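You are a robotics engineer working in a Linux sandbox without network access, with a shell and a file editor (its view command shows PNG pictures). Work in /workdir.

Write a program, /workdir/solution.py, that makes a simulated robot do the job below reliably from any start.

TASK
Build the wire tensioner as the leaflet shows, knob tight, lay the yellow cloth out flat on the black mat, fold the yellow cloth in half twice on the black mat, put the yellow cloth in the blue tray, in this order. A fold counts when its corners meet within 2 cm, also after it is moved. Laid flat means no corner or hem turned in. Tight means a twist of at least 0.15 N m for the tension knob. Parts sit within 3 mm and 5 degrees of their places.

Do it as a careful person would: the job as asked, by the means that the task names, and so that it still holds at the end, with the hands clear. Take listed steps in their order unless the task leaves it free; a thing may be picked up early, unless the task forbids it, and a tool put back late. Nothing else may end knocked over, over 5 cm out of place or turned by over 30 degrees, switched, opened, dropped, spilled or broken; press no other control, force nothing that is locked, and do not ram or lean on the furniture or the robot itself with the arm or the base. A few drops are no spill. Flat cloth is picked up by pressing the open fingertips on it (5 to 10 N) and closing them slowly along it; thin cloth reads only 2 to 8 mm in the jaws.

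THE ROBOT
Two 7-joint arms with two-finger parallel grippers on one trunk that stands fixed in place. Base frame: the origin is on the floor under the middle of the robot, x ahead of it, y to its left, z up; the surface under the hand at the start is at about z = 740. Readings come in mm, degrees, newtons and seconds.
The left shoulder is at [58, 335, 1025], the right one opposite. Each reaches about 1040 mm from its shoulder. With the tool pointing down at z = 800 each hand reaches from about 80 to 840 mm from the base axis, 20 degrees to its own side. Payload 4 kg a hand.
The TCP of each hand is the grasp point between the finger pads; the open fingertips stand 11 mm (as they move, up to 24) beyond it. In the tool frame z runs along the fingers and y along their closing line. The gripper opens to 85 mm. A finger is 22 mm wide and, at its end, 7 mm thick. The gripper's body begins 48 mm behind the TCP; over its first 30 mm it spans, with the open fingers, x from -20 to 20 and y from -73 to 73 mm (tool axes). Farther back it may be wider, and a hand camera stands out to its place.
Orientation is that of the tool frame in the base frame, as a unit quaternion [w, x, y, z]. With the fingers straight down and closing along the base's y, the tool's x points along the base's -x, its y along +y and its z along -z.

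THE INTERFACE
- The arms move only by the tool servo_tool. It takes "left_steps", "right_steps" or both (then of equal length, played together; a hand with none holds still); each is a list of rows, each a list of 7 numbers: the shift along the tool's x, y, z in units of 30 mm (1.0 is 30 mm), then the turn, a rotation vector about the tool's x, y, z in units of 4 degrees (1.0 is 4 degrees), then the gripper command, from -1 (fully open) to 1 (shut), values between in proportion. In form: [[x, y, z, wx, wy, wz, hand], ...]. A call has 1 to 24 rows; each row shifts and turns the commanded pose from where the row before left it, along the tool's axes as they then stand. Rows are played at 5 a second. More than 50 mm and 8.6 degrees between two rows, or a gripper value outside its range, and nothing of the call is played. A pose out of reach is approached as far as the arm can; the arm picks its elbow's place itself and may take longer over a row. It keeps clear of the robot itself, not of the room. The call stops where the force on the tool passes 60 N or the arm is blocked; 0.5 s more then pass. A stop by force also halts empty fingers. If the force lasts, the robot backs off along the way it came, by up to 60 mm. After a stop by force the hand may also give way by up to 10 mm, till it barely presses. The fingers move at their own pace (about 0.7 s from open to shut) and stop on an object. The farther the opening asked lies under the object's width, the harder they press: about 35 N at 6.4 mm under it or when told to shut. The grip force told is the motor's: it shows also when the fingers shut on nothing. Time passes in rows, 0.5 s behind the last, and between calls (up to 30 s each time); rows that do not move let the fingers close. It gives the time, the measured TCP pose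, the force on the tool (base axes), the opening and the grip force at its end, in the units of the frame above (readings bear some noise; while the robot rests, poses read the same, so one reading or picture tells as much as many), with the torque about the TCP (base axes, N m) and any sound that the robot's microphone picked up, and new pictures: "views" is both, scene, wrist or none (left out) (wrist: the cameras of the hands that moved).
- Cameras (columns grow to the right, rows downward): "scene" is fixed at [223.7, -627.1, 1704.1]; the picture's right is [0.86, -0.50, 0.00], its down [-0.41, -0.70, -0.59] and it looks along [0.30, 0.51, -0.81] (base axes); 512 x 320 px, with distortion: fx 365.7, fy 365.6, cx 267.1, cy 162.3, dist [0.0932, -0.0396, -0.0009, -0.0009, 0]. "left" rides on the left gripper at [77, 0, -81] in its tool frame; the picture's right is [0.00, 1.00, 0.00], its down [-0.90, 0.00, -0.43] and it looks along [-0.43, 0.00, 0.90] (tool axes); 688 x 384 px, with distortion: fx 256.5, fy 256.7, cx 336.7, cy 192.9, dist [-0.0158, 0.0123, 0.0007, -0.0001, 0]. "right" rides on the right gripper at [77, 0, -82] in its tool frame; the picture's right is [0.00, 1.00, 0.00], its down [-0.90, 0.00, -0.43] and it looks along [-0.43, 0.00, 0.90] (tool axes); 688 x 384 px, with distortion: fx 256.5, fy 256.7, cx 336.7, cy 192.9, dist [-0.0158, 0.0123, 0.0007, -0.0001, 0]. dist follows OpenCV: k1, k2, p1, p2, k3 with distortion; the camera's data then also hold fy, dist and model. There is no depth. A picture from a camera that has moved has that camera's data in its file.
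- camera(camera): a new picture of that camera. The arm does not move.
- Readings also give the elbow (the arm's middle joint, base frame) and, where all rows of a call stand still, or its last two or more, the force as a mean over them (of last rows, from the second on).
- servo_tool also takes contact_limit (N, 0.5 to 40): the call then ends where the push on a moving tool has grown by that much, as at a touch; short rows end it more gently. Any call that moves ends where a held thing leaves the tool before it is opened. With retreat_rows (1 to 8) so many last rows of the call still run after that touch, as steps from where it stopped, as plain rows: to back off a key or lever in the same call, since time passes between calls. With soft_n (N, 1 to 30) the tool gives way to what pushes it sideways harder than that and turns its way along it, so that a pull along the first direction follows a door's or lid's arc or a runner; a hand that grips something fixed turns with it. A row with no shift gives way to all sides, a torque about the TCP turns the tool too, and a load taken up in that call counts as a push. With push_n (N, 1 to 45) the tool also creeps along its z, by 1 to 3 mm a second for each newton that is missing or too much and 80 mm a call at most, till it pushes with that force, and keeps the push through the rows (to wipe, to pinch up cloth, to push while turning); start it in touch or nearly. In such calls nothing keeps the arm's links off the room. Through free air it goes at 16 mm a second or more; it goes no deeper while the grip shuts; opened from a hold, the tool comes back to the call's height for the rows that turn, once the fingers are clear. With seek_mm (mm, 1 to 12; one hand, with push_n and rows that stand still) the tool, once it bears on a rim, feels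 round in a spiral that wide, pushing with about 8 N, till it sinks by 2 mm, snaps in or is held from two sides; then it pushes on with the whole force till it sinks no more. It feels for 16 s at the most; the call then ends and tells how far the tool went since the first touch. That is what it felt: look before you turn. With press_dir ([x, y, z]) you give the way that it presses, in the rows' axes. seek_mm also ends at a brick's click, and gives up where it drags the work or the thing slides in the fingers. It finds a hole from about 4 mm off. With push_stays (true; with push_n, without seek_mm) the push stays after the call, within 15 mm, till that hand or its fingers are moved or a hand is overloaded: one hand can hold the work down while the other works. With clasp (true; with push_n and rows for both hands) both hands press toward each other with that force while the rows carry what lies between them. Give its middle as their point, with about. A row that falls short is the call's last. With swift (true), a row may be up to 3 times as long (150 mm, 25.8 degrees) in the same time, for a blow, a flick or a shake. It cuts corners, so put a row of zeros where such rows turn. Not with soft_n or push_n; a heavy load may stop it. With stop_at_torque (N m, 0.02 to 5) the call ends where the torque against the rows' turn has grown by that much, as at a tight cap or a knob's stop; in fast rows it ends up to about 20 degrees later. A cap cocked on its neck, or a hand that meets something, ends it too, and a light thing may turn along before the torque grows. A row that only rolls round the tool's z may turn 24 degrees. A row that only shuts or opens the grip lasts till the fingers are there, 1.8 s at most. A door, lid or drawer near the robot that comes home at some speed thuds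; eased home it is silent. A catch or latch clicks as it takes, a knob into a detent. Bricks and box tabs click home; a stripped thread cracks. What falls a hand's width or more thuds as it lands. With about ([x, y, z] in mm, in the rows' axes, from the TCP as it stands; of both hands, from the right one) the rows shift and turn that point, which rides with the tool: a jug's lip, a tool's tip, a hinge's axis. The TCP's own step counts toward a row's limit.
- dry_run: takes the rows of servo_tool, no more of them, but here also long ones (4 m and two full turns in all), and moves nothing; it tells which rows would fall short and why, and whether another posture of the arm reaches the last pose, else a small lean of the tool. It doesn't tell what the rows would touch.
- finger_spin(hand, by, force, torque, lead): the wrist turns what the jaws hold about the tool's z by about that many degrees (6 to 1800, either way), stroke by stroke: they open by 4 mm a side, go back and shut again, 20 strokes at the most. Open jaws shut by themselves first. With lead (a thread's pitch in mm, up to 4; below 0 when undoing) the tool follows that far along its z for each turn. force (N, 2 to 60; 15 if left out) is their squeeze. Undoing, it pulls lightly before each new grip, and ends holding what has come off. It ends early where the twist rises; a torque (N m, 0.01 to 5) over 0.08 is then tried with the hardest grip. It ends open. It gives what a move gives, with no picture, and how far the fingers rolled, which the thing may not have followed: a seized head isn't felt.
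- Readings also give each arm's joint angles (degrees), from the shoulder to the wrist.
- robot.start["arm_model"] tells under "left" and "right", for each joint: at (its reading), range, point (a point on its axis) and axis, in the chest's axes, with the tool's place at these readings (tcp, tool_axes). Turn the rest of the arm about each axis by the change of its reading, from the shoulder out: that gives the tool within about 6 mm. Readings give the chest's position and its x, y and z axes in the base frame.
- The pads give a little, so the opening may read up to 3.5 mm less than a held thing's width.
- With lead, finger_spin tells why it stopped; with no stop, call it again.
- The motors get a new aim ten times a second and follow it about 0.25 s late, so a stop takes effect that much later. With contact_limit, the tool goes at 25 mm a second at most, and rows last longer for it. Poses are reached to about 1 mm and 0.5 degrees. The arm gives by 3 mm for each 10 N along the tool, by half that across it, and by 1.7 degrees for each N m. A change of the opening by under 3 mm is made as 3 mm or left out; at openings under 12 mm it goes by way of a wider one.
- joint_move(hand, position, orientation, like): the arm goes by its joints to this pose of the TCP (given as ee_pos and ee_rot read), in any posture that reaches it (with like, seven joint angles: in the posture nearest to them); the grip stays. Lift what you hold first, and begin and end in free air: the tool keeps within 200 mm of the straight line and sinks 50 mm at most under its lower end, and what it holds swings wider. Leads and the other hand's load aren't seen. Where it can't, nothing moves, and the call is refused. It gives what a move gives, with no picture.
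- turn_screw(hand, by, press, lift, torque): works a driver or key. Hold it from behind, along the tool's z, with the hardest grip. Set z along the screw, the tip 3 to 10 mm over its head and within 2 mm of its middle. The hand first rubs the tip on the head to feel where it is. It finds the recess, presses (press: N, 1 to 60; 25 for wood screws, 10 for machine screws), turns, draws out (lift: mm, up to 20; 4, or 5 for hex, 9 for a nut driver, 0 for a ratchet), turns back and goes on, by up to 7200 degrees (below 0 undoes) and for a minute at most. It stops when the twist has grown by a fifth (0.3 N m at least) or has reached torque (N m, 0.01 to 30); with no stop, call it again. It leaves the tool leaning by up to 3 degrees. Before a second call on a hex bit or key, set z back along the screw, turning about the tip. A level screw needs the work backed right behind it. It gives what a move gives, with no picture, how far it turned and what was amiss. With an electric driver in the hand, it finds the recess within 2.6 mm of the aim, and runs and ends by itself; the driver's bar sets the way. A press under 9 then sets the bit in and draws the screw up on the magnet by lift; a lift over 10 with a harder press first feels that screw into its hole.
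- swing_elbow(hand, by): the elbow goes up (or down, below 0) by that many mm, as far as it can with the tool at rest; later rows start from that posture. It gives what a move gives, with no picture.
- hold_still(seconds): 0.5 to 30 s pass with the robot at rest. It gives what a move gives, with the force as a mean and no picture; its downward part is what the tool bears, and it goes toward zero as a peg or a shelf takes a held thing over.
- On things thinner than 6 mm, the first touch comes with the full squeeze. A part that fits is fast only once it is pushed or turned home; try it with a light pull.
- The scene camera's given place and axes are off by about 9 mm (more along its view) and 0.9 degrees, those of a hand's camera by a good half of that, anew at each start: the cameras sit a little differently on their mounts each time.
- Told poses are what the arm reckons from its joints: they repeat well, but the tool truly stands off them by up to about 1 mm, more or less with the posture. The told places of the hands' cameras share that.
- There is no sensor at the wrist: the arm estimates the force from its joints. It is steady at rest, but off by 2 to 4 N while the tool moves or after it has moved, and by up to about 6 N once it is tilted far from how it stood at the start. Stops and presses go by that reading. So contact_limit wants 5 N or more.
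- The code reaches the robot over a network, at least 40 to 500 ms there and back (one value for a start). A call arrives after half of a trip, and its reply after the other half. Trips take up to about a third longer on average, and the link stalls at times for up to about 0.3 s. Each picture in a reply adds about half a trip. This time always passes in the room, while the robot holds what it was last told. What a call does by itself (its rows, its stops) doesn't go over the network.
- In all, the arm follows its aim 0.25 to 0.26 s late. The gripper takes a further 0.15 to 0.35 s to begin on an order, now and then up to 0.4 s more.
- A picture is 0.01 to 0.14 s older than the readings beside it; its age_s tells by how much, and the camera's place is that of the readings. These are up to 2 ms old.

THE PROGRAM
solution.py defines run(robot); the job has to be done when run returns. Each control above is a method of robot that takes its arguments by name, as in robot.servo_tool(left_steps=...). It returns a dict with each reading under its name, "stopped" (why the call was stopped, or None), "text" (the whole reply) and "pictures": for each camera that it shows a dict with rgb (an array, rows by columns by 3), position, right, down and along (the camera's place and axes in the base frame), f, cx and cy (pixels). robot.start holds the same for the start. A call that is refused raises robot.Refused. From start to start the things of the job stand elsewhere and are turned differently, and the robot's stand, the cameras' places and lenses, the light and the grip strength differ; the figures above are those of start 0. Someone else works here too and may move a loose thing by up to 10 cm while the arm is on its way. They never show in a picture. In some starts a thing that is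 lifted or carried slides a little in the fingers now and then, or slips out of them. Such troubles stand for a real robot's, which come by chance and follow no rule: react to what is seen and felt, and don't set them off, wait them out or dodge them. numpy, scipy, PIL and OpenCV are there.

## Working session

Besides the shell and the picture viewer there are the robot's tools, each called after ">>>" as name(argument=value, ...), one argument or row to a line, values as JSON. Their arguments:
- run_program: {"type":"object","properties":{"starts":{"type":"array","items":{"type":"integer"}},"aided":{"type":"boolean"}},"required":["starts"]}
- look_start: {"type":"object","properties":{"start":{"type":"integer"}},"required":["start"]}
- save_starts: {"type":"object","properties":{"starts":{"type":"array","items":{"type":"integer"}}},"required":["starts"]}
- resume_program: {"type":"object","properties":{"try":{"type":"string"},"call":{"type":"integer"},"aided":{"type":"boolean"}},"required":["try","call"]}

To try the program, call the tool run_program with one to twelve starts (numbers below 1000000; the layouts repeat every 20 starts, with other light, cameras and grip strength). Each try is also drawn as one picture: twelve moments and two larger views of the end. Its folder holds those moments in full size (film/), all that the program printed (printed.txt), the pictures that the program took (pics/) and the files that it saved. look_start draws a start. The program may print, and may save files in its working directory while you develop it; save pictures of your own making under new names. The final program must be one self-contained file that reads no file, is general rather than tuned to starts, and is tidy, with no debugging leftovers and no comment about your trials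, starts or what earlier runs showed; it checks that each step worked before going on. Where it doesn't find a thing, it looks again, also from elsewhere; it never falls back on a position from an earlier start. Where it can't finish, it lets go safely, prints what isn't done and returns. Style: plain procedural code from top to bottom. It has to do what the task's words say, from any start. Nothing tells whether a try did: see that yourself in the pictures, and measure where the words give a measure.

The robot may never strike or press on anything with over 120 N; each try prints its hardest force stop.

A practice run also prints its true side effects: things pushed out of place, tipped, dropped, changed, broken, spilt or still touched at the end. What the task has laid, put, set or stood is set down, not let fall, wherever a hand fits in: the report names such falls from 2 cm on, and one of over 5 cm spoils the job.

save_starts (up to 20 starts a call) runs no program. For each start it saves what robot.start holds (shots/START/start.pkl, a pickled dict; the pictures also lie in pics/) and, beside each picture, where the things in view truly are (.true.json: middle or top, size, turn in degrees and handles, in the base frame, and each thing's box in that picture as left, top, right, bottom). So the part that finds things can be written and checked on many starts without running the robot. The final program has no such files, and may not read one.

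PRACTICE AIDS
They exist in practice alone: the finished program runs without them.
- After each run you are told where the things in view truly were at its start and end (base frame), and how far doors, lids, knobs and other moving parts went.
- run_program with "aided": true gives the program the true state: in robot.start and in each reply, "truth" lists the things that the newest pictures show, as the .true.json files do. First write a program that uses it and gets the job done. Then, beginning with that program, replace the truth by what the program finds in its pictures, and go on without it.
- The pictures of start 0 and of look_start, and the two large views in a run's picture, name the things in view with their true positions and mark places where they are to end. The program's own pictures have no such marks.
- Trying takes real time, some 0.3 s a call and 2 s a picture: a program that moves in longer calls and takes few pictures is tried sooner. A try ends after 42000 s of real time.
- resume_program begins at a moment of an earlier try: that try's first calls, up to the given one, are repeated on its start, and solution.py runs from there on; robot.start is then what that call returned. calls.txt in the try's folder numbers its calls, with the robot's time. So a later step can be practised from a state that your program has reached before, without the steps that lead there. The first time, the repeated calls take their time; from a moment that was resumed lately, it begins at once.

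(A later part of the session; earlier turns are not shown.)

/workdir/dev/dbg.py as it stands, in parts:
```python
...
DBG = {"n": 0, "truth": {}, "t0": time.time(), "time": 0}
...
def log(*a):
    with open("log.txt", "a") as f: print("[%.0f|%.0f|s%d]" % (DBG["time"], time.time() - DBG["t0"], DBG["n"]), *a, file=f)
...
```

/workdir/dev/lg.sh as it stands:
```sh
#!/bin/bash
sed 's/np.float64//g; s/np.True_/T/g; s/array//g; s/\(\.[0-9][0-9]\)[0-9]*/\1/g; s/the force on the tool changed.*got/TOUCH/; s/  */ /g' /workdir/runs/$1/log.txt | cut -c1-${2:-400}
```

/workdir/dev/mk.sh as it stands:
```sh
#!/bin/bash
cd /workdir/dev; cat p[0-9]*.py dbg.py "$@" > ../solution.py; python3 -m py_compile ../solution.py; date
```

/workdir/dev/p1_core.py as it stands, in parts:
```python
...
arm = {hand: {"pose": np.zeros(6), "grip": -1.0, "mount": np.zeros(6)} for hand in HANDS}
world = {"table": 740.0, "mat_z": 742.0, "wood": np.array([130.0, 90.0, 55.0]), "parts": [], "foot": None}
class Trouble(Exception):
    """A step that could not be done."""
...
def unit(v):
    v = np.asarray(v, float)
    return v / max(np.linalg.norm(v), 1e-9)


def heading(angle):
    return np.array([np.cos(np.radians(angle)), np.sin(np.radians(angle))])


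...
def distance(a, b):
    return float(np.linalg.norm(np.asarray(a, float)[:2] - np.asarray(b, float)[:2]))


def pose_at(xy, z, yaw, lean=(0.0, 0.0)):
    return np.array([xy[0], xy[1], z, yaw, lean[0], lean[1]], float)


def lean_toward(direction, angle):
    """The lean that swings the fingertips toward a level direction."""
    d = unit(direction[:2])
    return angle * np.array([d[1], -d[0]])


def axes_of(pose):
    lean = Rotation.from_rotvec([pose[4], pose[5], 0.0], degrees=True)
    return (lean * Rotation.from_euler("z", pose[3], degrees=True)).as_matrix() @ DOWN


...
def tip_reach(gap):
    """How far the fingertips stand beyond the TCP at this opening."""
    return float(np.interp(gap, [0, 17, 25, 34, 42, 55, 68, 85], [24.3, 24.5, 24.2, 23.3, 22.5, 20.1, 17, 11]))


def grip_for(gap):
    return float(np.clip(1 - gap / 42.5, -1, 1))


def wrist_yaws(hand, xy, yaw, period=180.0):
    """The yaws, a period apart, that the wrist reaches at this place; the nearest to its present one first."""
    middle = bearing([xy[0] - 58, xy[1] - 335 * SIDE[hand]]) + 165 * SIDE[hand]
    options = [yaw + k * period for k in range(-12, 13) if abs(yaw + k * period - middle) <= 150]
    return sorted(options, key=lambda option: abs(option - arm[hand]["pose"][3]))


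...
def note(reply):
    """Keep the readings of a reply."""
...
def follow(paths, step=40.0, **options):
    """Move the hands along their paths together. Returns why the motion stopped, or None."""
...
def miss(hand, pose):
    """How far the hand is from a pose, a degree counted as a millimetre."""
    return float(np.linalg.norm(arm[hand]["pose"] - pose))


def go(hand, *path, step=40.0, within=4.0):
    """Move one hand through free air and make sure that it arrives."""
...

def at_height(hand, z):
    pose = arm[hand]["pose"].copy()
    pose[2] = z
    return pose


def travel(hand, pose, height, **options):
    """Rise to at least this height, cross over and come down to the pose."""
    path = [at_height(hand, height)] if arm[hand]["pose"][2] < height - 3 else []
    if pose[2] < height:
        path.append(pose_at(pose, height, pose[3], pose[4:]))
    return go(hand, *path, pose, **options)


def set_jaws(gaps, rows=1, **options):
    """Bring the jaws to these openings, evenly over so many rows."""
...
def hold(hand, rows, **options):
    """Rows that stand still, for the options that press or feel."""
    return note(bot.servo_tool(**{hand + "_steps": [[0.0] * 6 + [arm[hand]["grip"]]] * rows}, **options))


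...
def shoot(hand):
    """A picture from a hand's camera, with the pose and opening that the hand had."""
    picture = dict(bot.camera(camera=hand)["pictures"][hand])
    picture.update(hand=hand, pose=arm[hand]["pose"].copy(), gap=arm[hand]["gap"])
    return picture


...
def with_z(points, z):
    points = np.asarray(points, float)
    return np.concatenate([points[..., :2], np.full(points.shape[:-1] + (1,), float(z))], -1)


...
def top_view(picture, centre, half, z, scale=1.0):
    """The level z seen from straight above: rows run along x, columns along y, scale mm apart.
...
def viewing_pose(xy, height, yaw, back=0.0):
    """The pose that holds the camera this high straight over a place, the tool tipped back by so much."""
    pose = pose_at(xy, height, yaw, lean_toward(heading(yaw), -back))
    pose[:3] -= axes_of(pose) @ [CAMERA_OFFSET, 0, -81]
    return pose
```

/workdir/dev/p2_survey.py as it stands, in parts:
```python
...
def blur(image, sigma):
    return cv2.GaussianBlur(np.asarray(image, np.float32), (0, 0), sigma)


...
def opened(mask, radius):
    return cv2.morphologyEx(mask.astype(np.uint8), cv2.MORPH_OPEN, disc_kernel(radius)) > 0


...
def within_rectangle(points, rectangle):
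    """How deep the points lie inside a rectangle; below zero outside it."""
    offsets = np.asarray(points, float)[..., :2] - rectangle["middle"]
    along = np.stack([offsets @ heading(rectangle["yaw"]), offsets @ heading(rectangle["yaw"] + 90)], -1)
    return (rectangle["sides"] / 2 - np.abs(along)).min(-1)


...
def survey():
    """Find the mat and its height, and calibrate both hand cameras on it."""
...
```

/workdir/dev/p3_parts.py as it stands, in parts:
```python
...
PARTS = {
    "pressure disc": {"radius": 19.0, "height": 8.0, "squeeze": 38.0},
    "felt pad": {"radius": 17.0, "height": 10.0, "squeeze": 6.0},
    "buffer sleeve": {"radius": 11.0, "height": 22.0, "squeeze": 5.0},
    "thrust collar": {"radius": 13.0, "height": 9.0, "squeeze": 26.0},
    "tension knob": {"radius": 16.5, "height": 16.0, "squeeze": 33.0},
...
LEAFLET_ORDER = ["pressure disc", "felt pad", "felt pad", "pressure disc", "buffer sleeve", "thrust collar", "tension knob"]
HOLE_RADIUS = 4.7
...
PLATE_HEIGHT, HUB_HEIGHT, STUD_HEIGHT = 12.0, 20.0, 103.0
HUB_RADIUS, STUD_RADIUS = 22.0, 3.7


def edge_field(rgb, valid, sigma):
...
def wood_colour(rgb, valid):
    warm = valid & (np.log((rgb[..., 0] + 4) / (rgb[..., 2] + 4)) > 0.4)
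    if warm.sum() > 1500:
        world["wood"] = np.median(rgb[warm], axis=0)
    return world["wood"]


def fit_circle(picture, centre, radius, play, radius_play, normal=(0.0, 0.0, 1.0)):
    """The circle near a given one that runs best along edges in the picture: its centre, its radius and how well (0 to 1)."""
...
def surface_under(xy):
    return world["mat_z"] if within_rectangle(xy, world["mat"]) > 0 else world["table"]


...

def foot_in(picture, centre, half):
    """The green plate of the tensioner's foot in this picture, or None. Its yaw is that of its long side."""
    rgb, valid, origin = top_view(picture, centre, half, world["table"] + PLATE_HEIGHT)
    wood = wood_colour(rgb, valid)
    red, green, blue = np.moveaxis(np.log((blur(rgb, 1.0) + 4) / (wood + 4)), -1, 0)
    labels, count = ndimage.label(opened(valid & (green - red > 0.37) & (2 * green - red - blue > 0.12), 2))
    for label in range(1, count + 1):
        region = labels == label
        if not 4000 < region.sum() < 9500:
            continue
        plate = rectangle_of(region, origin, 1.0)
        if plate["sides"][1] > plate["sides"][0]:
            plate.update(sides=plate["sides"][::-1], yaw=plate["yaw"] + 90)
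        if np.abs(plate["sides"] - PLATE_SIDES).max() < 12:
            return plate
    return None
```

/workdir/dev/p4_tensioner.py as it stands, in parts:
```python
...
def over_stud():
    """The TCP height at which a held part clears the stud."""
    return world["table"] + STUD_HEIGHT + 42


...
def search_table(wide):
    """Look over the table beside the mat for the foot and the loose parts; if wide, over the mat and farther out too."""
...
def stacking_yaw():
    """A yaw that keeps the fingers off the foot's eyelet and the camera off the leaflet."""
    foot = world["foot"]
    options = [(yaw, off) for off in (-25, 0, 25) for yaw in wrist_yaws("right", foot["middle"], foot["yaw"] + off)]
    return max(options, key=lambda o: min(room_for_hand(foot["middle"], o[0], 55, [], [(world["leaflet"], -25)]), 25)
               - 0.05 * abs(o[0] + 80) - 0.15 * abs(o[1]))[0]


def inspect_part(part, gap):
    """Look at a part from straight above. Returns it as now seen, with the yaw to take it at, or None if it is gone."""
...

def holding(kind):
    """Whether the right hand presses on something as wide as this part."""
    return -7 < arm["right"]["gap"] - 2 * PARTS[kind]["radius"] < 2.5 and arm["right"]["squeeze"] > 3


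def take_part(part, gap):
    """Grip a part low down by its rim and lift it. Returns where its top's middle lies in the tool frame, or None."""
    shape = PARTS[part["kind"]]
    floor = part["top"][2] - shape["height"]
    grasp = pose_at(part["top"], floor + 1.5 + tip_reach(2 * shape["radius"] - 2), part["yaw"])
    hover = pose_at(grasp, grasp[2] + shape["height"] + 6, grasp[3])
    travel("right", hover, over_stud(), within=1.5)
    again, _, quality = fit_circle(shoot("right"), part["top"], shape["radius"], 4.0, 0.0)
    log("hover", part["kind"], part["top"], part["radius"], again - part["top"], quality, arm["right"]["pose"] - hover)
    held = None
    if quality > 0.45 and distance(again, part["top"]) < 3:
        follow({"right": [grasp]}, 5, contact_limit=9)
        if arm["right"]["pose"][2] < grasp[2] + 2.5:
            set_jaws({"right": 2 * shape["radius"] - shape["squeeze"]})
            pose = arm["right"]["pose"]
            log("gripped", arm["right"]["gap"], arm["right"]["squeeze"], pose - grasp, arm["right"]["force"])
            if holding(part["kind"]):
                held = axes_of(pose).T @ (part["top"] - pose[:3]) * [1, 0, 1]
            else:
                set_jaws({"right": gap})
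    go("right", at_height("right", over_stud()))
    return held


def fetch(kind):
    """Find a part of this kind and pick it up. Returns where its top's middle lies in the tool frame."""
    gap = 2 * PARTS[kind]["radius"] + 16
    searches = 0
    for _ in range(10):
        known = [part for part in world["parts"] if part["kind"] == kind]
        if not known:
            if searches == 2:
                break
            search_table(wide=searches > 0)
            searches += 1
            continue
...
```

View /workdir/tmp/m.png

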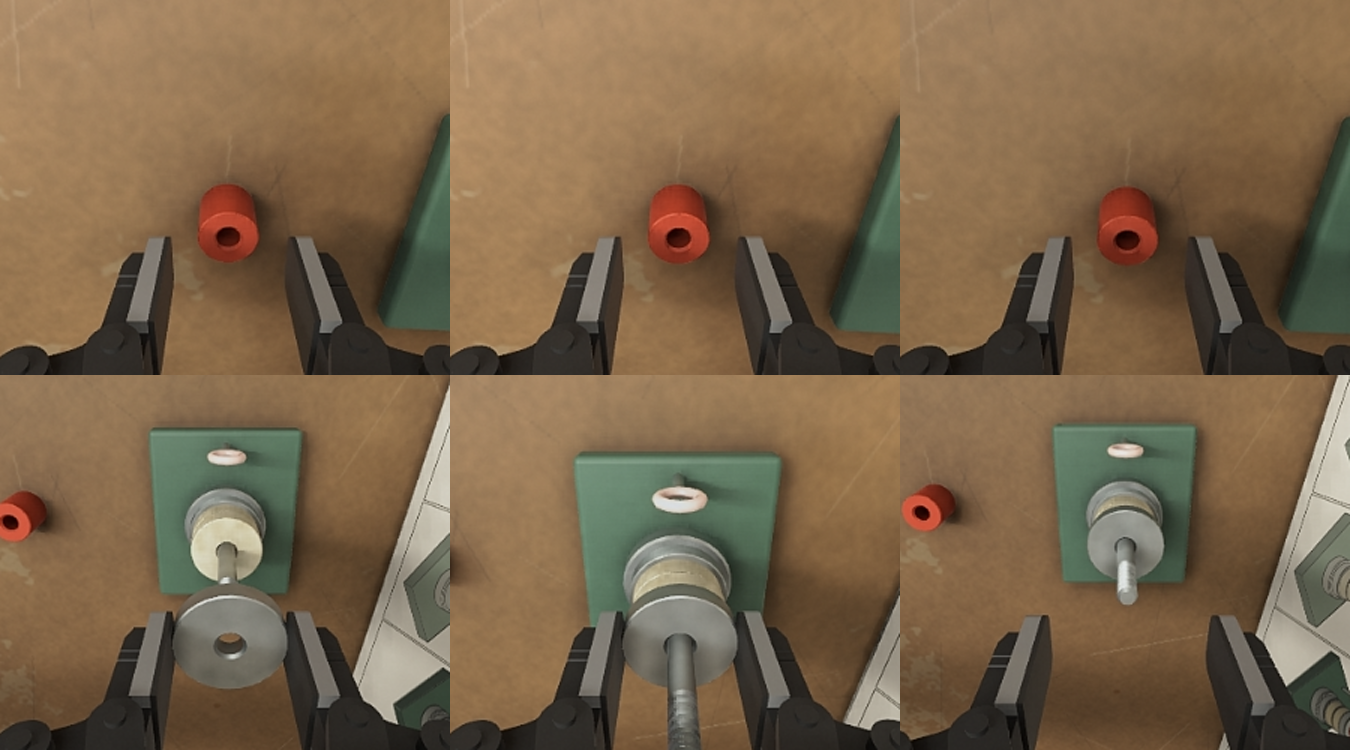

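```bash
cd /workdir/dev; python3 - <<'E'
s=open('p4_tensioner.py').read()
i=s.index('def holding(kind)')
s=s[:i]+'''def holding(kind):
    """Whether the right hand presses on something as wide as this part."""
    shape = PARTS[kind]
    return -min(shape["squeeze"] - 1, 6) < arm["right"]["gap"] - 2 * shape["radius"] < 3 and arm["right"]["squeeze"] > 2


def rim_seen(picture, kind, top):
    """Whether the picture shows the rim of such a part round this point."""
    found, _, quality = fit_circle(picture, top, PARTS[kind]["radius"], 2.0, 0.0)
    log("rim", kind, found - top, quality)
    return quality > 0.52


def take_part(part, gap):
    """Grip a part low down by its rim and lift it. Returns where its top's middle lies in the tool frame, or None."""
    shape = PARTS[part["kind"]]
    floor = part["top"][2] - shape["height"]
    grasp = pose_at(part["top"], floor + 1.5 + tip_reach(2 * shape["radius"] - 2), part["yaw"])
    travel("right", pose_at(grasp, grasp[2] + shape["height"] + 6, grasp[3]), over_stud(), within=1.5)
    held = None
    if rim_seen(shoot("right"), part["kind"], part["top"]):
        lower("right", grasp, 5, 9)
        if arm["right"]["pose"][2] < grasp[2] + 2.5:
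            set_jaws({"right": 2 * shape["radius"] - shape["squeeze"]})
            pose = arm["right"]["pose"]
            log("gripped", part["kind"], arm["right"]["gap"], arm["right"]["squeeze"], pose - grasp, arm["right"]["force"])
            held = axes_of(pose).T @ (part["top"] - pose[:3]) * [1, 0, 1]
    if held is not None and holding(part["kind"]):
        go("right", at_height("right", grasp[2] + 12), step=12, within=8)
    else:
        set_jaws({"right": gap})
    go("right", at_height("right", over_stud()))
    return held if holding(part["kind"]) else None


def fetch(kind):
    """Find a part of this kind and pick it up. Returns where its top's middle lies in the tool frame."""
    gap = 2 * PARTS[kind]["radius"] + 16
    searches = 0
    for _ in range(10):
        known = [part for part in world["parts"] if part["kind"] == kind]
        if not known:
            if searches == 2:
                break
            search_table(wide=searches > 0)
            searches += 1
            continue
        arm["right"]["grip"] = grip_for(gap)
        part = inspect_part(known[0], gap)
        held = take_part(part, gap) if part else None
        if held is not None:
            world["parts"] = [other for other in world["parts"] if distance(other["top"], part["top"]) > 15]
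            return held
    raise Trouble("the %s could not be found and picked up" % kind)


def stud_in(picture):
    """Keep the stud's top and direction from a picture taken straight above it. Returns whether it was seen."""
    foot = world["foot"]
    under = [surface_under(foot["middle"] + 38 * heading(angle)) for angle in range(0, 360, 20)]
    floor = np.mean([np.mean(under), np.max(under)])
    base, _, sure = fit_circle(picture, with_z(foot["middle"], floor + HUB_HEIGHT), HUB_RADIUS, 3.0, 0.0)
    base = base if sure > 0.5 else with_z(foot["middle"], base[2])
    fits = [fit_circle(picture, with_z(base[:2] + shift, floor + STUD_HEIGHT), STUD_RADIUS, 1.5, 0.5)
            for shift in [np.zeros(2), *(2.8 * heading(np.arange(0, 360, 60)).T)]]
    top, _, quality = max(fits, key=lambda fit: fit[2])
    log("stud", foot["middle"], base, sure, top, quality, np.ptp(under))
    world["stud"] = top
    world["axis"] = unit(top - base) if np.ptp(under) else np.array([0.0, 0.0, 1.0])
    return quality > 0.55


def locate_stud():
    """Look at the stud from straight above. Returns the picture."""
    for attempt in range(6):
        aim, yaw = world["foot"]["middle"], stacking_yaw()
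        travel("right", viewing_pose(aim - (9 - 3 * attempt) * heading(yaw), over_stud() + 81, yaw), over_stud())
        picture = shoot("right")
        foot = foot_in(picture, aim, 190)
        if foot is None:
            go("right", viewing_pose(aim - 40 * heading(yaw), world["table"] + 340, yaw, 10), within=15)
            world["foot"] = foot_in(shoot("right"), aim, 260) or world["foot"]
            continue
        world["foot"] = foot
        if distance(foot["middle"], aim) < 6 and stud_in(picture):
            return picture
    raise Trouble("the stud of the tensioner's foot was not found")


def foot_in_place(picture):
    """Whether what this picture shows of the foot's plate lies where the plate was last seen."""
    green, origin = green_in(picture, world["foot"]["middle"], 130)
    depths = within_rectangle(origin + np.argwhere(green), world["foot"])
    log("in place", len(depths), (depths < -3).sum())
    return len(depths) > 1500 and np.mean(depths < -3) < 0.02


def held_as_seen(picture, kind, held):
    """Where the held part's top lies in the tool frame, corrected by where this picture shows its hole."""
    axes, tcp = axes_of(picture["pose"]), picture["pose"][:3]
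    fits = [fit_circle(picture, tcp + axes @ (held + [shift, 0, 0]), HOLE_RADIUS - 0.3, 1.5, 0.5, -axes[:, 2])
            for shift in np.arange(-7.5, 8, 2.5)]
    hole, radius, quality = max(fits, key=lambda fit: fit[2])
    seen = axes.T @ (hole - tcp)
    log("in hand", held, seen, radius, quality, arm["right"]["gap"])
    if quality < 0.6:
        return held
    return seen if distance(seen, held) > 1.2 else (seen + held) / 2


def pose_on_stud(point, depth, yaw):
    """The pose, with the tool along the stud, that puts a point of the tool frame this far down the stud's axis."""
    axis = world["axis"]
    pose = pose_at((0, 0), 0, yaw, lean_toward(-axis, np.degrees(np.arccos(min(axis[2], 1.0)))))
    pose[:3] = world["stud"] - depth * axis - axes_of(pose) @ point
    return pose


def depth_on_stud(point):
    pose = arm["right"]["pose"]
    return float((world["stud"] - pose[:3] - axes_of(pose) @ point) @ world["axis"])


def bring_over_stud(kind, held):
    """Hold the part just over the stud. Returns the middle of its underside in the tool frame, or None if it is lost."""
    for _ in range(4):
        picture = locate_stud()
        if not holding(kind):
            return None
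        under, yaw = held_as_seen(picture, kind, held) + [0, 0, PARTS[kind]["height"]], picture["pose"][3]
        go("right", pose_on_stud(under, -14, yaw), pose_on_stud(under, -6, yaw), within=0.7)
        picture = shoot("right")
        if not holding(kind):
            return None
        now = held_as_seen(picture, kind, held) + [0, 0, PARTS[kind]["height"]]
        if foot_in_place(picture) and distance(now, under) < 1:
            return under
    raise Trouble("the %s could not be brought over the stud" % kind)


def thread_on(kind, held, seat):
    """Slide the held part down the stud, whose top stands seat above the stack, till it rests there or the palm is near."""
    for attempt in range(4):
        under = bring_over_stud(kind, held)
        if under is None:
            return
        yaw = arm["right"]["pose"][3]
        touched = lower("right", pose_on_stud(under, 8, yaw), 2, 6)
        log("enter", touched, depth_on_stud(under), arm["right"]["force"])
        if touched and holding(kind) and depth_on_stud(under) < 4:
            reply = hold("right", 5, push_n=8, seek_mm=4)
            log("seek", reply["text"][:400], depth_on_stud(under))
        if depth_on_stud(under) > 3 and holding(kind):
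            goal = min(seat + 2.5, PALM_ROOM + under[2])
            touched = lower("right", pose_on_stud(under, goal, yaw), 5, 8)
            log("down", touched, depth_on_stud(under), seat, arm["right"]["force"])
            if depth_on_stud(under) > goal - 8:
                return
        go("right", at_height("right", over_stud()))
    raise Trouble("the %s does not go down the stud" % kind)


def on_stack(kind, seat):
    """Let go, rise and see whether such a part now lies on the stack."""
    set_jaws({"right": 2 * PARTS[kind]["radius"] + 14})
    go("right", at_height("right", over_stud()))
    top = world["stud"] - (seat - PARTS[kind]["height"]) * world["axis"]
    for turn in (0, 180):
        yaw = wrist_yaws("right", top, arm["right"]["pose"][3] + turn, 360)[:1] or [arm["right"]["pose"][3]]
        go("right", pose_at(top, over_stud(), yaw[0]))
        if rim_seen(shoot("right"), kind, top):
            return True
    return False


def stack_part(kind, seat):
    """Put a part of this kind on the stud, whose top stands seat above the stack."""
    for _ in range(5):
        thread_on(kind, fetch(kind), seat)
        if on_stack(kind, seat):
            return
    raise Trouble("the %s is not on the stud" % kind)
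'''
open('p4_tensioner.py','w').write(s)
s=open('p3_parts.py').read()
s=s.replace('''def foot_in(picture, centre, half):
    """The green plate of the tensioner's foot in this picture, or None. Its yaw is that of its long side."""
    rgb, valid, origin = top_view(picture, centre, half, world["table"] + PLATE_HEIGHT)
    wood = wood_colour(rgb, valid)
    red, green, blue = np.moveaxis(np.log((blur(rgb, 1.0) + 4) / (wood + 4)), -1, 0)
    labels, count = ndimage.label(opened(valid & (green - red > 0.37) & (2 * green - red - blue > 0.12), 2))
''','''def green_in(picture, centre, half):
    """Where a top view at the height of the foot's plate is green, and the place of its first pixel."""
    rgb, valid, origin = top_view(picture, centre, half, world["table"] + PLATE_HEIGHT)
    red, green, blue = np.moveaxis(np.log((blur(rgb, 1.0) + 4) / (wood_colour(rgb, valid) + 4)), -1, 0)
    return opened(valid & (green - red > 0.37) & (2 * green - red - blue > 0.12), 2), origin


def foot_in(picture, centre, half):
    """The green plate of the tensioner's foot in this picture, or None. Its yaw is that of its long side."""
    green, origin = green_in(picture, centre, half)
    labels, count = ndimage.label(green)
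''').replace('"height": 10.0, "squeeze": 6.0','"height": 10.0, "squeeze": 7.0').replace('HUB_RADIUS, STUD_RADIUS = 22.0, 3.7\n','HUB_RADIUS, STUD_RADIUS = 22.0, 3.7\nPALM_ROOM = 46.0\n')
open('p3_parts.py','w').write(s)
s=open('p1_core.py').read()
s=s.replace('''def at_height(hand, z):''','''def lower(hand, pose, step, limit):
    """Move toward a pose till the hand bears on something, going on after stops that were no touch. Returns whether it does."""
    for _ in range(4):
        before = arm[hand]["pose"].copy()
        if not follow({hand: [pose]}, step, contact_limit=limit):
            return False
        if miss(hand, before) < 2.5 or miss(hand, pose) < 5:
            break
    return True


def at_height(hand, z):''')
open('p1_core.py','w').write(s)
E
cat > e7.py <<'E'
def run(robot):
    global bot
    bot=robot; note(robot.start)
    survey()
    search_table(False)
    seat=STUD_HEIGHT-HUB_HEIGHT
    for kind in LEAFLET_ORDER[:-1]:
        stack_part(kind,seat); seat-=PARTS[kind]['height']
    kind='tension knob'
    under=bring_over_stud(kind,fetch(kind))
    pickle.dump((arm,world,under),open('state.pkl','wb'))
    touched = lower("right", pose_on_stud(under, 8, arm['right']['pose'][3]), 2, 6)
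    log("enter", touched, depth_on_stud(under), arm["right"]["force"]); shoot('right')
    for k in range(4):
        r=note(bot.finger_spin(hand='right',by=1200,lead=1.25,torque=0.2))
        log({k:v for k,v in r.items() if 'left' not in k and 'chest' not in k and k!='text'},depth_on_stud(under)); shoot('right')
        log(DBG['truth'].get('tension knob'),DBG['truth'].get('tensioner foot'))
    go("right", at_height("right", over_stud())); shoot('right')
E
./mk.sh e7.py
```

```text
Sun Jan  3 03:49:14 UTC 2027
```

>>> run_program(
  starts=[2,11,5,7],
  aided=true,
)

```text
start 2: the program crashed; ended at 270 s after 182 calls; force stops 0; side effects: none; picture: runs/009_start2/film.png
truly, at the start (base frame, mm): tensioner foot middle [730.0, -352.0, 791.0], turned -84.0 degrees; pressure disc middle [565.0, -306.0, 744.0], turned -170.0 degrees; felt pad middle [549.0, -450.0, 745.0], turned -151.0 degrees; felt pad middle [720.0, -216.0, 745.0], turned -149.0 degrees; pressure disc middle [447.0, -293.0, 744.0], turned -89.0 degrees; buffer sleeve middle [615.0, -361.0, 751.0], turned -172.0 degrees; thrust collar middle [632.0, -200.0, 744.0], turned -26.0 degrees; tension knob middle [371.0, -294.0, 748.0], turned -21.0 degrees; yellow cloth middle [722.0, 377.0, 760.0], its own corners [[750.0, 453.0, 781.0], [636.0, 443.0, 745.0], [669.0, 293.0, 776.0], [785.0, 308.0, 745.0]], 25% lying open; black mat top [545.0, 50.0, 742.0], turned -90.0 degrees; tray top [473.0, 447.0, 744.0], turned -84.0 degrees; blue tray middle [473.0, 447.0, 752.0], turned -84.0 degrees; white tub middle [720.0, 377.0, 760.0], turned -79.0 degrees
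truly, at the end (base frame, mm): 
Traceback (most recent call last):
  File "solution.py", line 922, in run
    touched = lower("right", pose_on_stud(under, 8, arm['right']['pose'][3]), 2, 6)
                             ~~~~~~~~~~~~^^^^^^^^^^^^^^^^^^^^^^^^^^^^^^^^^^^
  File "solution.py", line 808, in pose_on_stud
    pose[:3] = world["stud"] - depth * axis - axes_of(pose) @ point
                                              ~~~~~~~~~~~~~~^~~~~~~
ValueError: matmul: Input operand 1 does not have enough dimensions (has 0, gufunc core with signature (n?,k),(k,m?)->(n?,m?) requires 1)

start 11: the program ran to its end; ended at 516 s after 234 calls; force stops 0; side effects: none; picture: runs/009_start11/film.png
truly, at the start (base frame, mm): tensioner foot middle [377.0, -185.0, 793.0], turned 1.0 degrees; pressure disc middle [500.0, -486.0, 744.0], turned 14.0 degrees; felt pad middle [464.0, -330.0, 745.0], turned 40.0 degrees; felt pad middle [308.0, -296.0, 745.0], turned -94.0 degrees; pressure disc middle [470.0, -114.0, 746.0], turned 4.0 degrees; buffer sleeve middle [507.0, -191.0, 751.0], turned 63.0 degrees; thrust collar middle [348.0, -447.0, 744.0], turned 102.0 degrees; tension knob middle [540.0, -365.0, 748.0], turned 173.0 degrees; yellow cloth middle [688.0, 352.0, 760.0], its own corners [[736.0, 417.0, 781.0], [624.0, 439.0, 745.0], [613.0, 286.0, 776.0], [730.0, 268.0, 745.0]], 25% lying open; black mat top [445.0, 50.0, 742.0], turned -90.0 degrees; tray top [378.0, 431.0, 744.0], turned -87.0 degrees; white tub middle [687.0, 353.0, 760.0], turned -95.0 degrees; tensioner leaflet middle [786.0, -353.0, 873.0], turned -97.0 degrees; blue tray middle [378.0, 431.0, 752.0], turned -87.0 degrees
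truly, at the end (base frame, mm): tensioner foot middle [376.0, -196.0, 793.0], turned -78.0 degrees; pressure disc middle [376.0, -196.0, 795.0], turned -25.0 degrees; felt pad middle [376.0, -196.0, 776.0], turned -18.0 degrees; felt pad middle [376.0, -196.0, 786.0], turned -160.0 degrees; pressure disc middle [375.0, -196.0, 767.0], turned -71.0 degrees; buffer sleeve middle [376.0, -197.0, 810.0], turned 27.0 degrees; tension knob middle [376.0, -198.0, 838.0], turned 93.0 degrees; yellow cloth middle [688.0, 352.0, 760.0], its own corners [[736.0, 417.0, 781.0], [624.0, 439.0, 745.0], [613.0, 286.0, 776.0], [730.0, 268.0, 745.0]], 25% lying open; black mat top [445.0, 50.0, 742.0], turned -90.0 degrees; tray top [378.0, 431.0, 744.0], turned -87.0 degrees; blue tray middle [378.0, 431.0, 752.0], turned -87.0 degrees; tensioner leaflet middle [786.0, -353.0, 873.0], turned -97.0 degrees; white tub middle [687.0, 353.0, 760.0], turned -95.0 degrees

start 5: the program ran to its end; ended at 458 s after 208 calls; force stops 0; side effects: none; picture: runs/009_start5/film.png
truly, at the start (base frame, mm): tensioner foot middle [416.0, -389.0, 791.0], turned -11.0 degrees; pressure disc middle [308.0, -316.0, 744.0], turned -61.0 degrees; felt pad middle [314.0, -499.0, 745.0], turned 151.0 degrees; felt pad middle [328.0, -237.0, 745.0], turned 141.0 degrees; pressure disc middle [483.0, -291.0, 744.0], turned 178.0 degrees; buffer sleeve middle [630.0, -233.0, 751.0], turned -5.0 degrees; thrust collar middle [573.0, -306.0, 744.0], turned -107.0 degrees; tension knob middle [632.0, -436.0, 748.0], turned 125.0 degrees; yellow cloth middle [627.0, 359.0, 760.0], its own corners [[671.0, 427.0, 781.0], [558.0, 443.0, 745.0], [556.0, 290.0, 776.0],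 [673.0, 278.0, 745.0]], 24% lying open; black mat top [445.0, 0.0, 742.0], turned -90.0 degrees; tray top [366.0, 401.0, 744.0], turned -83.0 degrees; tensioner leaflet middle [794.0, -417.0, 873.0], turned -87.0 degrees
truly, at the end (base frame, mm): tensioner foot middle [413.0, -388.0, 791.0], turned -22.0 degrees; pressure disc middle [413.0, -389.0, 766.0], turned -144.0 degrees; felt pad middle [413.0, -388.0, 775.0], turned 77.0 degrees; felt pad middle [413.0, -388.0, 785.0], turned 51.0 degrees; pressure disc middle [413.0, -389.0, 794.0], turned 96.0 degrees; buffer sleeve middle [412.0, -388.0, 809.0], turned -92.0 degrees; tension knob middle [413.0, -388.0, 837.0], turned 8.0 degrees; black mat top [445.0, 0.0, 742.0], turned -90.0 degrees; tray top [366.0, 401.0, 744.0], turned -83.0 degrees; blue tray middle [366.0, 401.0, 752.0], turned -83.0 degrees; tensioner leaflet middle [794.0, -417.0, 873.0], turned -87.0 degrees; white tub middle [626.0, 360.0, 760.0], turned -91.0 degrees

start 7: the program crashed; ended at 101 s after 77 calls; force stops 0; side effects: tn disc1 is still touched; picture: runs/009_start7/film.png
truly, at the start (base frame, mm): tensioner foot middle [486.0, -234.0, 791.0], turned 132.0 degrees; pressure disc middle [556.0, -361.0, 744.0], turned -122.0 degrees; felt pad middle [447.0, -463.0, 745.0], turned -173.0 degrees; felt pad middle [431.0, -367.0, 745.0], turned 151.0 degrees; pressure disc middle [716.0, -202.0, 744.0], turned 176.0 degrees; buffer sleeve middle [775.0, -232.0, 751.0], turned 165.0 degrees; thrust collar middle [585.0, -473.0, 744.0], turned -74.0 degrees; tension knob middle [659.0, -416.0, 748.0], turned 99.0 degrees; yellow cloth middle [771.0, 382.0, 760.0], its own corners [[839.0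, 426.0, 781.0], [742.0, 486.0, 745.0], [679.0, 346.0, 776.0], [781.0, 289.0, 745.0]], 24% lying open; black mat top [595.0, 50.0, 742.0], turned -90.0 degrees; tray top [502.0, 408.0, 744.0], turned -91.0 degrees; blue tray middle [502.0, 408.0, 752.0], turned -91.0 degrees
truly, at the end (base frame, mm): tensioner foot middle [486.0, -234.0, 791.0], turned 132.0 degrees; pressure disc middle [556.0, -361.0, 744.0], turned -122.0 degrees; felt pad middle [447.0, -463.0, 745.0], turned -173.0 degrees; felt pad middle [431.0, -367.0, 745.0], turned 151.0 degrees; pressure disc middle [487.0, -235.0, 853.0], turned 178.0 degrees; buffer sleeve middle [775.0, -232.0, 751.0], turned 165.0 degrees; thrust collar middle [585.0, -473.0, 744.0], turned -74.0 degrees; tension knob middle [659.0, -416.0, 748.0], turned 99.0 degrees; yellow cloth middle [771.0, 382.0, 760.0], its own corners [[839.0, 426.0, 781.0], [742.0, 486.0, 745.0], [679.0, 346.0, 776.0], [781.0, 289.0, 745.0]], 24% lying open; black mat top [595.0, 50.0, 742.0], turned -90.0 degrees; tray top [502.0, 408.0, 744.0], turned -91.0 degrees; blue tray middle [502.0, 408.0, 752.0], turned -91.0 degrees
Traceback (most recent call last):
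  File "solution.py", line 918, in run
    stack_part(kind,seat); seat-=PARTS[kind]['height']
    ~~~~~~~~~~^^^^^^^^^^^
  File "solution.py", line 872, in stack_part
    thread_on(kind, fetch(kind), seat)
    ~~~~~~~~~^^^^^^^^^^^^^^^^^^^^^^^^^
  File "solution.py", line 837, in thread_on
    under = bring_over_stud(kind, held)
  File "solution.py", line 831, in bring_over_stud
    raise Trouble("the %s could not be brought over the stud" % kind)
<run_path>.Trouble: the pressure disc could not be brought over the stud
```

```bash
cd /workdir/dev; ./lg.sh 009_start2 200 | tail -32; echo; ./lg.sh 009_start7 200 | tail -18; echo; ./lg.sh 009_start5 900 | tail -16;  ./lg.sh 009_start11 900 | tail -9
```

```text
[164|139|s33] down True 63.29 65.0 [2.1 0.4 0.6]
[168|144|s34] rim felt pad [-0.2 -0.9 0. ] 0.76
[174|148|s36] rim pressure disc [0. 0.5 0. ] 0.92
[178|150|s36] gripped pressure disc 37.5 22.5 [ 0. 0.4 -0.6 -0.1 -0.1 0.1] [ 1. -1. -0.1]
[184|156|s37] stud [ 729.9 -352.9] [ 730.5 -353.8 760. ] 0.74 [ 730. -353.3 843. ] 0.76 0.0
[184|156|s37] in hand [-0.4 -0. 16. ] [ 0. -0.8 16. ] 4.5 0.80 37.5
[189|161|s38] in hand [-0.4 -0. 16. ] [ 0.8 -0.2 16. ] 4.5 0.82 37.5
[189|161|s38] in place 3886 0
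[192|164|s38] enter False 8.79 [ 0.6 -0.1 -1.2]
[194|170|s38] down False 53.30 55.0 [-1.1 0.5 4.7]
[198|177|s39] rim pressure disc [ 0.5 -0.3 0. ] 0.85
[203|180|s41] rim buffer sleeve [-0.2 -0.5 0. ] 0.91
[207|182|s41] gripped buffer sleeve 20.7 8.3 [-0.1 -0.1 0.4 -0.2 -0.1 0.1] [ 1.1 -1. -1.2]
[211|187|s42] stud [ 729.9 -352.8] [ 729.9 -352.8 760. ] 0.47 [ 729.9 -353.1 843. ] 0.84 0.0
[211|187|s42] in hand [0.1 0. 4.3] [ 0.1 -0.4 4.3] 4.2 0.93 20.7
[216|192|s43] in hand [0.1 0. 4.3] [ 0.1 -0.3 4.3] 4.30 0.90 20.7
[216|192|s43] in place 3582 0
[219|194|s43] enter False 8.19 [ 0.9 0. -0.2]
[222|198|s43] down False 45.50 47.0 [0.7 0.2 5.6]
[226|205|s44] rim buffer sleeve [-0.1 -1. 0. ] 0.75
[231|209|s46] rim thrust collar [-0.3 0.4 0. ] 0.88
[235|212|s46] gripped thrust collar 25.5 22.5 [ 0.6 -0.5 0.4 -0.2 -0.4 -0.1] [ 0.8 -1.9 1.3]
[240|218|s47] stud [ 730.1 -352.8] [ 730.4 -353.7 760. ] 0.51 [ 729.9 -351.8 843. ] 0.80 0.0
[240|218|s47] in hand [ 0.7 -0. 17.1] [ 1.8 -0.4 17.1] 4.5 0.69 25.5
[246|223|s48] in hand [ 0.7 -0. 17.1] [ 1.6 -0.3 17.1] 4.60 0.63 25.5
[246|223|s48] in place 3609 0
[249|226|s48] enter False 8.18 [-0.1 -0.1 -0.9]
[250|229|s48] down False 23.40 25.0 [-3. 0.9 5.4]
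[255|238|s49] rim thrust collar [ 0.1 -2. 0. ] 0.82
[261|242|s51] rim tension knob [-0.2 0.4 0. ] 0.72
[265|244|s51] gripped tension knob 33.6 22.6 [ 0.3 -0.8 0.3 0.3 0.1 0.3] [ 0.1 -0.9 -0.6]
[269|249|s52] stud [ 728.2 -352.9] [ 731.6 -353.8 760. ] 0.70 [ 731.3 -353.4 843. ] 0.62 0.0

[74|55|s20] rim pressure disc [0.7 0.2 0. ] 0.95
[77|57|s20] gripped pressure disc 36.7 31.2 [ 0.5 0.1 0.7 -0.1 -0.1 -0.2] [-0.7 -0.4 1. ]
[81|62|s21] stud [ 485.3 -233.5] [ 486.1 -233.2 760.2] 0.54 [ 486. -233.7 843.2] 0.92 0.0
[81|62|s21] in hand [ 0.3 -0. 17.3] [ 0.9 0.2 17.3] 4.5 0.86 36.7
[85|66|s22] in hand [ 0.3 -0. 17.3] [ 0.4 0.6 17.3] 4.5 0.87 36.7
[85|66|s22] in place 4862 147
[87|69|s23] stud [ 486. -233.2] [ 486.9 -233.4 760.2] 0.56 [ 486.4 -233.6 843.2] 0.95 0.0
[87|69|s23] in hand [ 0.3 -0. 17.3] [ 0.2 0.6 17.3] 4.5 0.87 36.7
[91|74|s24] in hand [ 0.3 -0. 17.3] [ 0.2 0.4 17.3] 4.5 0.86 36.7
[91|74|s24] in place 4845 134
[94|76|s25] stud [ 486.5 -232.9] [ 486.9 -233.1 760.2] 0.56 [ 486.5 -233.9 843.2] 0.81 0.0
[94|77|s25] in hand [ 0.3 -0. 17.3] [ 0. 0.9 17.3] 4.5 0.87 36.7
[98|81|s26] in hand [ 0.3 -0. 17.3] [ 0.2 0.8 17.3] 4.5 0.87 36.7
[98|81|s26] in place 4836 120
[100|83|s27] stud [ 486.7 -234.1] [ 487.2 -233.9 760.2] 0.57 [ 486.7 -234. 843.2] 0.95 0.0
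[100|83|s27] in hand [ 0.3 -0. 17.3] [-0.3 0.4 17.3] 4.5 0.86 36.7
[101|85|s28] in hand [ 0.3 -0. 17.3] [ 0.2 0.4 17.3] 4.5 0.86 36.7
[101|85|s28] in place 4818 133

[240|246|s54] rim thrust collar [-1. -0.2 0. ] 0.77
[245|250|s56] rim tension knob [1. 0.6 0. ] 0.79
[248|252|s56] gripped tension knob 33.2 33.0 [-0.4 -0.9 -0.1 0.1 0. -0. ] [-1.2 -0.1 -1. ]
[253|257|s57] stud [ 416.4 -389.3] [ 416. -389.9 759.8] 0.63 [ 416.6 -389.1 842.8] 0.94 0.0
[253|257|s57] in hand [ 1. -0. 9.] [1.1 0.4 9. ] 3.80 0.98 33.2
[256|260|s58] in hand [ 1. -0. 9.] [1. 0.5 9. ] 3.7 0.98 33.2
[256|260|s58] in place 2710 0
[258|266|s58] enter True 6.60 [-1.7 0.4 -0.3]
[324|407|s59] {'stopped': None, 'time_s': 324.3, 'right_ee_pos': [416.0, -388.3, 858.2], 'right_ee_rot': [0.00, 0.43, 0.90, -0.00], 'right_force': [-1.8, -1.1, -1.8], 'right_mean force': [-1.91, -1.19, -1.7], 'right_ft_torque': [0.29, -0.24, -0.03], 'right_finger_gap': 49.6, 'right_gripper_force': 0.1, 'right_joint angles': [38.0, 37.4, 69.0, 120.0, -43.8, 53.4, -175.7], 'right_elbow': [271.1, -177.0, 1355.0], 'fingers rolled': 940.0, 'strokes': 6, 'truth': [{'name': 'tensioner foot', 'centre': [416.0, -388.0, 791.0], 'size': [100.0, 80.0, 103.0], 'yaw': -11.0, 'tilt': 0, 'foot_top_z': [740.0, 843.0]}, {'name': 'pressure disc', 'centre': [416.0, -388.0, 766.0], 'size': [38.0, 38.0, 8.0], 'yaw': -133.0, 'tilt': 0, 'foot_top_z': [762.0, 770.0]}, {'name': 'felt pad', 'centre': [416.0, -388.0, 775.0], 'size': [34.0, 34.0, 10.0], 'yaw': 87.0, 'tilt': 0, 'foot_top_z': [770.0, 780.0]}, {'name':
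[324|407|s60] [{'name': 'tension knob', 'centre': [416.0, -388.0, 841.0], 'size': [34.0, 32.0, 16.0], 'yaw': -161.0, 'tilt': 0, 'foot_top_z': [833.0, 849.0]}] [{'name': 'tensioner foot', 'centre': [416.0, -388.0, 791.0], 'size': [100.0, 80.0, 103.0], 'yaw': -11.0, 'tilt': 0, 'foot_top_z': [740.0, 843.0]}]
[388|531|s60] {'stopped': None, 'time_s': 387.6, 'right_ee_pos': [415.0, -389.3, 856.1], 'right_ee_rot': [0.00, 0.43, 0.90, -0.00], 'right_force': [-0.7, -0.7, -0.1], 'right_mean force': [-1.1, -1.23, -0.29], 'right_ft_torque': [0.15, 0.04, -0.04], 'right_finger_gap': 48.4, 'right_gripper_force': 0.0, 'right_joint angles': [39.0, 39.2, 71.5, 120.4, -46.0, 54.7, -173.2], 'right_elbow': [277.1, -166.9, 1347.1], 'fingers rolled': 720.0, 'strokes': 5, 'truth': [{'name': 'tensioner foot', 'centre': [414.0, -389.0, 791.0], 'size': [100.0, 80.0, 103.0], 'yaw': -13.0, 'tilt': 0, 'foot_top_z': [740.0, 843.0]}, {'name': 'pressure disc', 'centre': [414.0, -390.0, 766.0], 'size': [38.0, 38.0, 8.0], 'yaw': -135.0, 'tilt': 0, 'foot_top_z': [762.0, 770.0]}, {'name': 'felt pad', 'centre': [414.0, -389.0, 775.0], 'size': [34.0, 34.0, 10.0], 'yaw': 86.0, 'tilt': 0, 'foot_top_z': [770.0, 780.0]}, {'name': 
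[388|531|s61] [{'name': 'tension knob', 'centre': [414.0, -389.0, 839.0], 'size': [34.0, 32.0, 16.0], 'yaw': -160.0, 'tilt': 0, 'foot_top_z': [831.0, 847.0]}] [{'name': 'tensioner foot', 'centre': [414.0, -389.0, 791.0], 'size': [100.0, 80.0, 103.0], 'yaw': -13.0, 'tilt': 0, 'foot_top_z': [740.0, 843.0]}]
[444|633|s61] {'stopped': 'the twist at the wrist rose to the torque asked for', 'time_s': 443.8, 'right_ee_pos': [413.5, -388.4, 856.0], 'right_ee_rot': [-0.00, -0.05, 0.99, 0.0], 'right_force': [-0.6, -0.4, -3.0], 'right_mean force': [-0.48, -0.39, -2.78], 'right_ft_torque': [0.13, 0.0, -0.02], 'right_finger_gap': 48.4, 'right_gripper_force': 0.0, 'right_joint angles': [29.6, 30.7, 54.4, 120.0, -34.5, 46.8, -127.7], 'right_elbow': [255.0, -229.0, 1384.1], 'fingers rolled': 508.0, 'strokes': 5, 'truth': [{'name': 'tensioner foot', 'centre': [413.0, -388.0, 791.0], 'size': [100.0, 80.0, 103.0], 'yaw': -16.0, 'tilt': 0, 'foot_top_z': [740.0, 843.0]}, {'name': 'pressure disc', 'centre': [413.0, -389.0, 766.0], 'size': [38.0, 38.0, 8.0], 'yaw': -138.0, 'tilt': 0, 'foot_top_z': [762.0, 770.0]}, {'name': 'felt pad', 'centre': [413.0, -388.0, 775.0], 'size': [34.0, 34.0, 10.0], 'yaw': 82.0, 't
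[444|633|s62] [{'name': 'tension knob', 'centre': [413.0, -388.0, 837.0], 'size': [34.0, 32.0, 16.0], 'yaw': 17.0, 'tilt': 0, 'foot_top_z': [829.0, 845.0]}] [{'name': 'tensioner foot', 'centre': [413.0, -388.0, 791.0], 'size': [100.0, 80.0, 103.0], 'yaw': -16.0, 'tilt': 0, 'foot_top_z': [740.0, 843.0]}]
[456|657|s62] {'stopped': 'the twist at the wrist rose to the torque asked for', 'time_s': 456.3, 'right_ee_pos': [413.8, -388.4, 856.0], 'right_ee_rot': [-0.00, -0.04, 0.99, 0.0], 'right_force': [-0.5, -2.2, -0.7], 'right_mean force': [-0.57, -2.23, -0.74], 'right_ft_torque': [0.22, 0.01, -0.1], 'right_finger_gap': 50.8, 'right_gripper_force': 0.1, 'right_joint angles': [29.7, 30.9, 54.7, 119.8, -34.6, 47.1, -128.6], 'right_elbow': [255.9, -228.0, 1383.1], 'fingers rolled': 1.0, 'strokes': 2, 'truth': [{'name': 'tensioner foot', 'centre': [413.0, -388.0, 791.0], 'size': [100.0, 80.0, 103.0], 'yaw': -22.0, 'tilt': 0, 'foot_top_z': [740.0, 843.0]}, {'name': 'pressure disc', 'centre': [413.0, -389.0, 766.0], 'size': [38.0, 38.0, 8.0], 'yaw': -144.0, 'tilt': 0, 'foot_top_z': [762.0, 770.0]}, {'name': 'felt pad', 'centre': [413.0, -388.0, 775.0], 'size': [34.0, 34.0, 10.0], 'yaw': 77.0, 'til
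[456|657|s63] [{'name': 'tension knob', 'centre': [413.0, -388.0, 837.0], 'size': [34.0, 32.0, 16.0], 'yaw': 8.0, 'tilt': 0, 'foot_top_z': [829.0, 845.0]}] [{'name': 'tensioner foot', 'centre': [413.0, -388.0, 791.0], 'size': [100.0, 80.0, 103.0], 'yaw': -22.0, 'tilt': 0, 'foot_top_z': [740.0, 843.0]}]
[312|340|s64] enter True 6.54 [ 0.6 -0.4 0.7]
[381|478|s65] {'stopped': None, 'time_s': 380.9, 'right_ee_pos': [376.6, -189.2, 861.7], 'right_ee_rot': [0.01, -0.43, 0.90, 0.00], 'right_force': [2.2, -2.0, -0.9], 'right_mean force': [1.4, -1.42, -0.86], 'right_ft_torque': [0.22, 0.15, 0.1], 'right_finger_gap': 50.6, 'right_gripper_force': 0.0, 'right_joint angles': [45.6, 21.6, 29.3, 122.7, -18.7, 38.4, -131.9], 'right_elbow': [174.8, -222.0, 1415.0], 'fingers rolled': 1030.0, 'strokes': 6, 'truth': [{'name': 'tensioner foot', 'centre': [377.0, -187.0, 793.0], 'size': [100.0, 80.0, 103.0], 'yaw': -2.0, 'tilt': 2, 'foot_top_z': [740.0, 846.0]}, {'name': 'pressure disc', 'centre': [377.0, -187.0, 795.0], 'size': [38.0, 38.0, 8.0], 'yaw': 52.0, 'tilt': 2, 'foot_top_z': [790.0, 800.0]}, {'name': 'felt pad', 'centre': [377.0, -187.0, 776.0], 'size': [34.0, 34.0, 10.0], 'yaw': 59.0, 'tilt': 2, 'foot_top_z': [771.0, 782.0]}, {'name': 'felt 
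[381|478|s66] [{'name': 'tension knob', 'centre': [377.0, -189.0, 842.0], 'size': [34.0, 32.0, 16.0], 'yaw': -126.0, 'tilt': 2, 'foot_top_z': [833.0, 851.0]}] [{'name': 'tensioner foot', 'centre': [377.0, -187.0, 793.0], 'size': [100.0, 80.0, 103.0], 'yaw': -2.0, 'tilt': 2, 'foot_top_z': [740.0, 846.0]}]
[446|616|s66] {'stopped': None, 'time_s': 445.7, 'right_ee_pos': [374.8, -191.9, 859.1], 'right_ee_rot': [0.00, 0.25, 0.96, 0.01], 'right_force': [2.2, 1.1, -0.8], 'right_mean force': [1.88, 0.54, -0.52], 'right_ft_torque': [0.08, 0.21, 0.1], 'right_finger_gap': 48.3, 'right_gripper_force': 0.0, 'right_joint angles': [75.0, 41.6, 79.7, 124.1, -51.6, 58.9, -175.3], 'right_elbow': [144.0, -58.0, 1334.9], 'fingers rolled': 800.0, 'strokes': 5, 'truth': [{'name': 'tensioner foot', 'centre': [376.0, -190.0, 793.0], 'size': [100.0, 80.0, 103.0], 'yaw': -5.0, 'tilt': 2, 'foot_top_z': [740.0, 846.0]}, {'name': 'pressure disc', 'centre': [376.0, -190.0, 795.0], 'size': [38.0, 38.0, 8.0], 'yaw': 49.0, 'tilt': 2, 'foot_top_z': [790.0, 800.0]}, {'name': 'felt pad', 'centre': [376.0, -189.0, 776.0], 'size': [34.0, 34.0, 10.0], 'yaw': 55.0, 'tilt': 2, 'foot_top_z': [771.0, 782.0]}, {'name': 'felt pad'
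[446|617|s67] [{'name': 'tension knob', 'centre': [376.0, -191.0, 839.0], 'size': [34.0, 32.0, 16.0], 'yaw': 151.0, 'tilt': 2, 'foot_top_z': [831.0, 848.0]}] [{'name': 'tensioner foot', 'centre': [376.0, -190.0, 793.0], 'size': [100.0, 80.0, 103.0], 'yaw': -5.0, 'tilt': 2, 'foot_top_z': [740.0, 846.0]}]
[488|687|s67] {'stopped': 'the twist at the wrist rose to the torque asked for', 'time_s': 487.5, 'right_ee_pos': [374.7, -193.3, 858.2], 'right_ee_rot': [0.01, -0.36, 0.93, 0.00], 'right_force': [2.0, -1.3, 0.1], 'right_mean force': [1.6, -1.34, -0.05], 'right_ft_torque': [0.18, 0.26, 0.15], 'right_finger_gap': 48.6, 'right_gripper_force': 0.1, 'right_joint angles': [64.3, 27.7, 56.0, 124.5, -35.5, 43.1, -121.6], 'right_elbow': [154.1, -153.0, 1395.0], 'fingers rolled': 322.0, 'strokes': 4, 'truth': [{'name': 'tensioner foot', 'centre': [374.0, -192.0, 793.0], 'size': [100.0, 80.0, 103.0], 'yaw': -11.0, 'tilt': 2, 'foot_top_z': [740.0, 846.0]}, {'name': 'pressure disc', 'centre': [374.0, -192.0, 795.0], 'size': [38.0, 38.0, 8.0], 'yaw': 42.0, 'tilt': 2, 'foot_top_z': [790.0, 800.0]}, {'name': 'felt pad', 'centre': [374.0, -192.0, 776.0], 'size': [34.0, 34.0, 10.0], 'yaw': 49.0, 'tilt': 
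[488|687|s68] [{'name': 'tension knob', 'centre': [374.0, -194.0, 838.0], 'size': [34.0, 32.0, 16.0], 'yaw': 163.0, 'tilt': 2, 'foot_top_z': [830.0, 847.0]}] [{'name': 'tensioner foot', 'centre': [374.0, -192.0, 793.0], 'size': [100.0, 80.0, 103.0], 'yaw': -11.0, 'tilt': 2, 'foot_top_z': [740.0, 846.0]}]
[514|722|s68] {'stopped': 'the twist at the wrist rose to the torque asked for', 'time_s': 513.6, 'right_ee_pos': [371.4, -196.2, 858.7], 'right_ee_rot': [-0.01, 0.97, -0.22, 0.00], 'right_force': [1.9, -0.7, -1.4], 'right_mean force': [1.72, -0.95, -1.19], 'right_ft_torque': [0.3, 0.29, -0.15], 'right_finger_gap': 50.6, 'right_gripper_force': 0.1, 'right_joint angles': [40.6, 20.4, 23.0, 124.4, -14.6, 35.9, -33.6], 'right_elbow': [176.8, -238.0, 1418.0], 'fingers rolled': 71.0, 'strokes': 3, 'truth': [{'name': 'tensioner foot', 'centre': [376.0, -196.0, 793.0], 'size': [100.0, 80.0, 103.0], 'yaw': -78.0, 'tilt': 1, 'foot_top_z': [740.0, 846.0]}, {'name': 'pressure disc', 'centre': [376.0, -196.0, 795.0], 'size': [38.0, 38.0, 8.0], 'yaw': -25.0, 'tilt': 1, 'foot_top_z': [791.0, 800.0]}, {'name': 'felt pad', 'centre': [376.0, -196.0, 776.0], 'size': [34.0, 34.0, 10.0], 'yaw': -18.0, 'tilt
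[514|722|s69] [{'name': 'tension knob', 'centre': [376.0, -198.0, 838.0], 'size': [34.0, 32.0, 16.0], 'yaw': 93.0, 'tilt': 1, 'foot_top_z': [830.0, 847.0]}] [{'name': 'tensioner foot', 'centre': [376.0, -196.0, 793.0], 'size': [100.0, 80.0, 103.0], 'yaw': -78.0, 'tilt': 1, 'foot_top_z': [740.0, 846.0]}]
```

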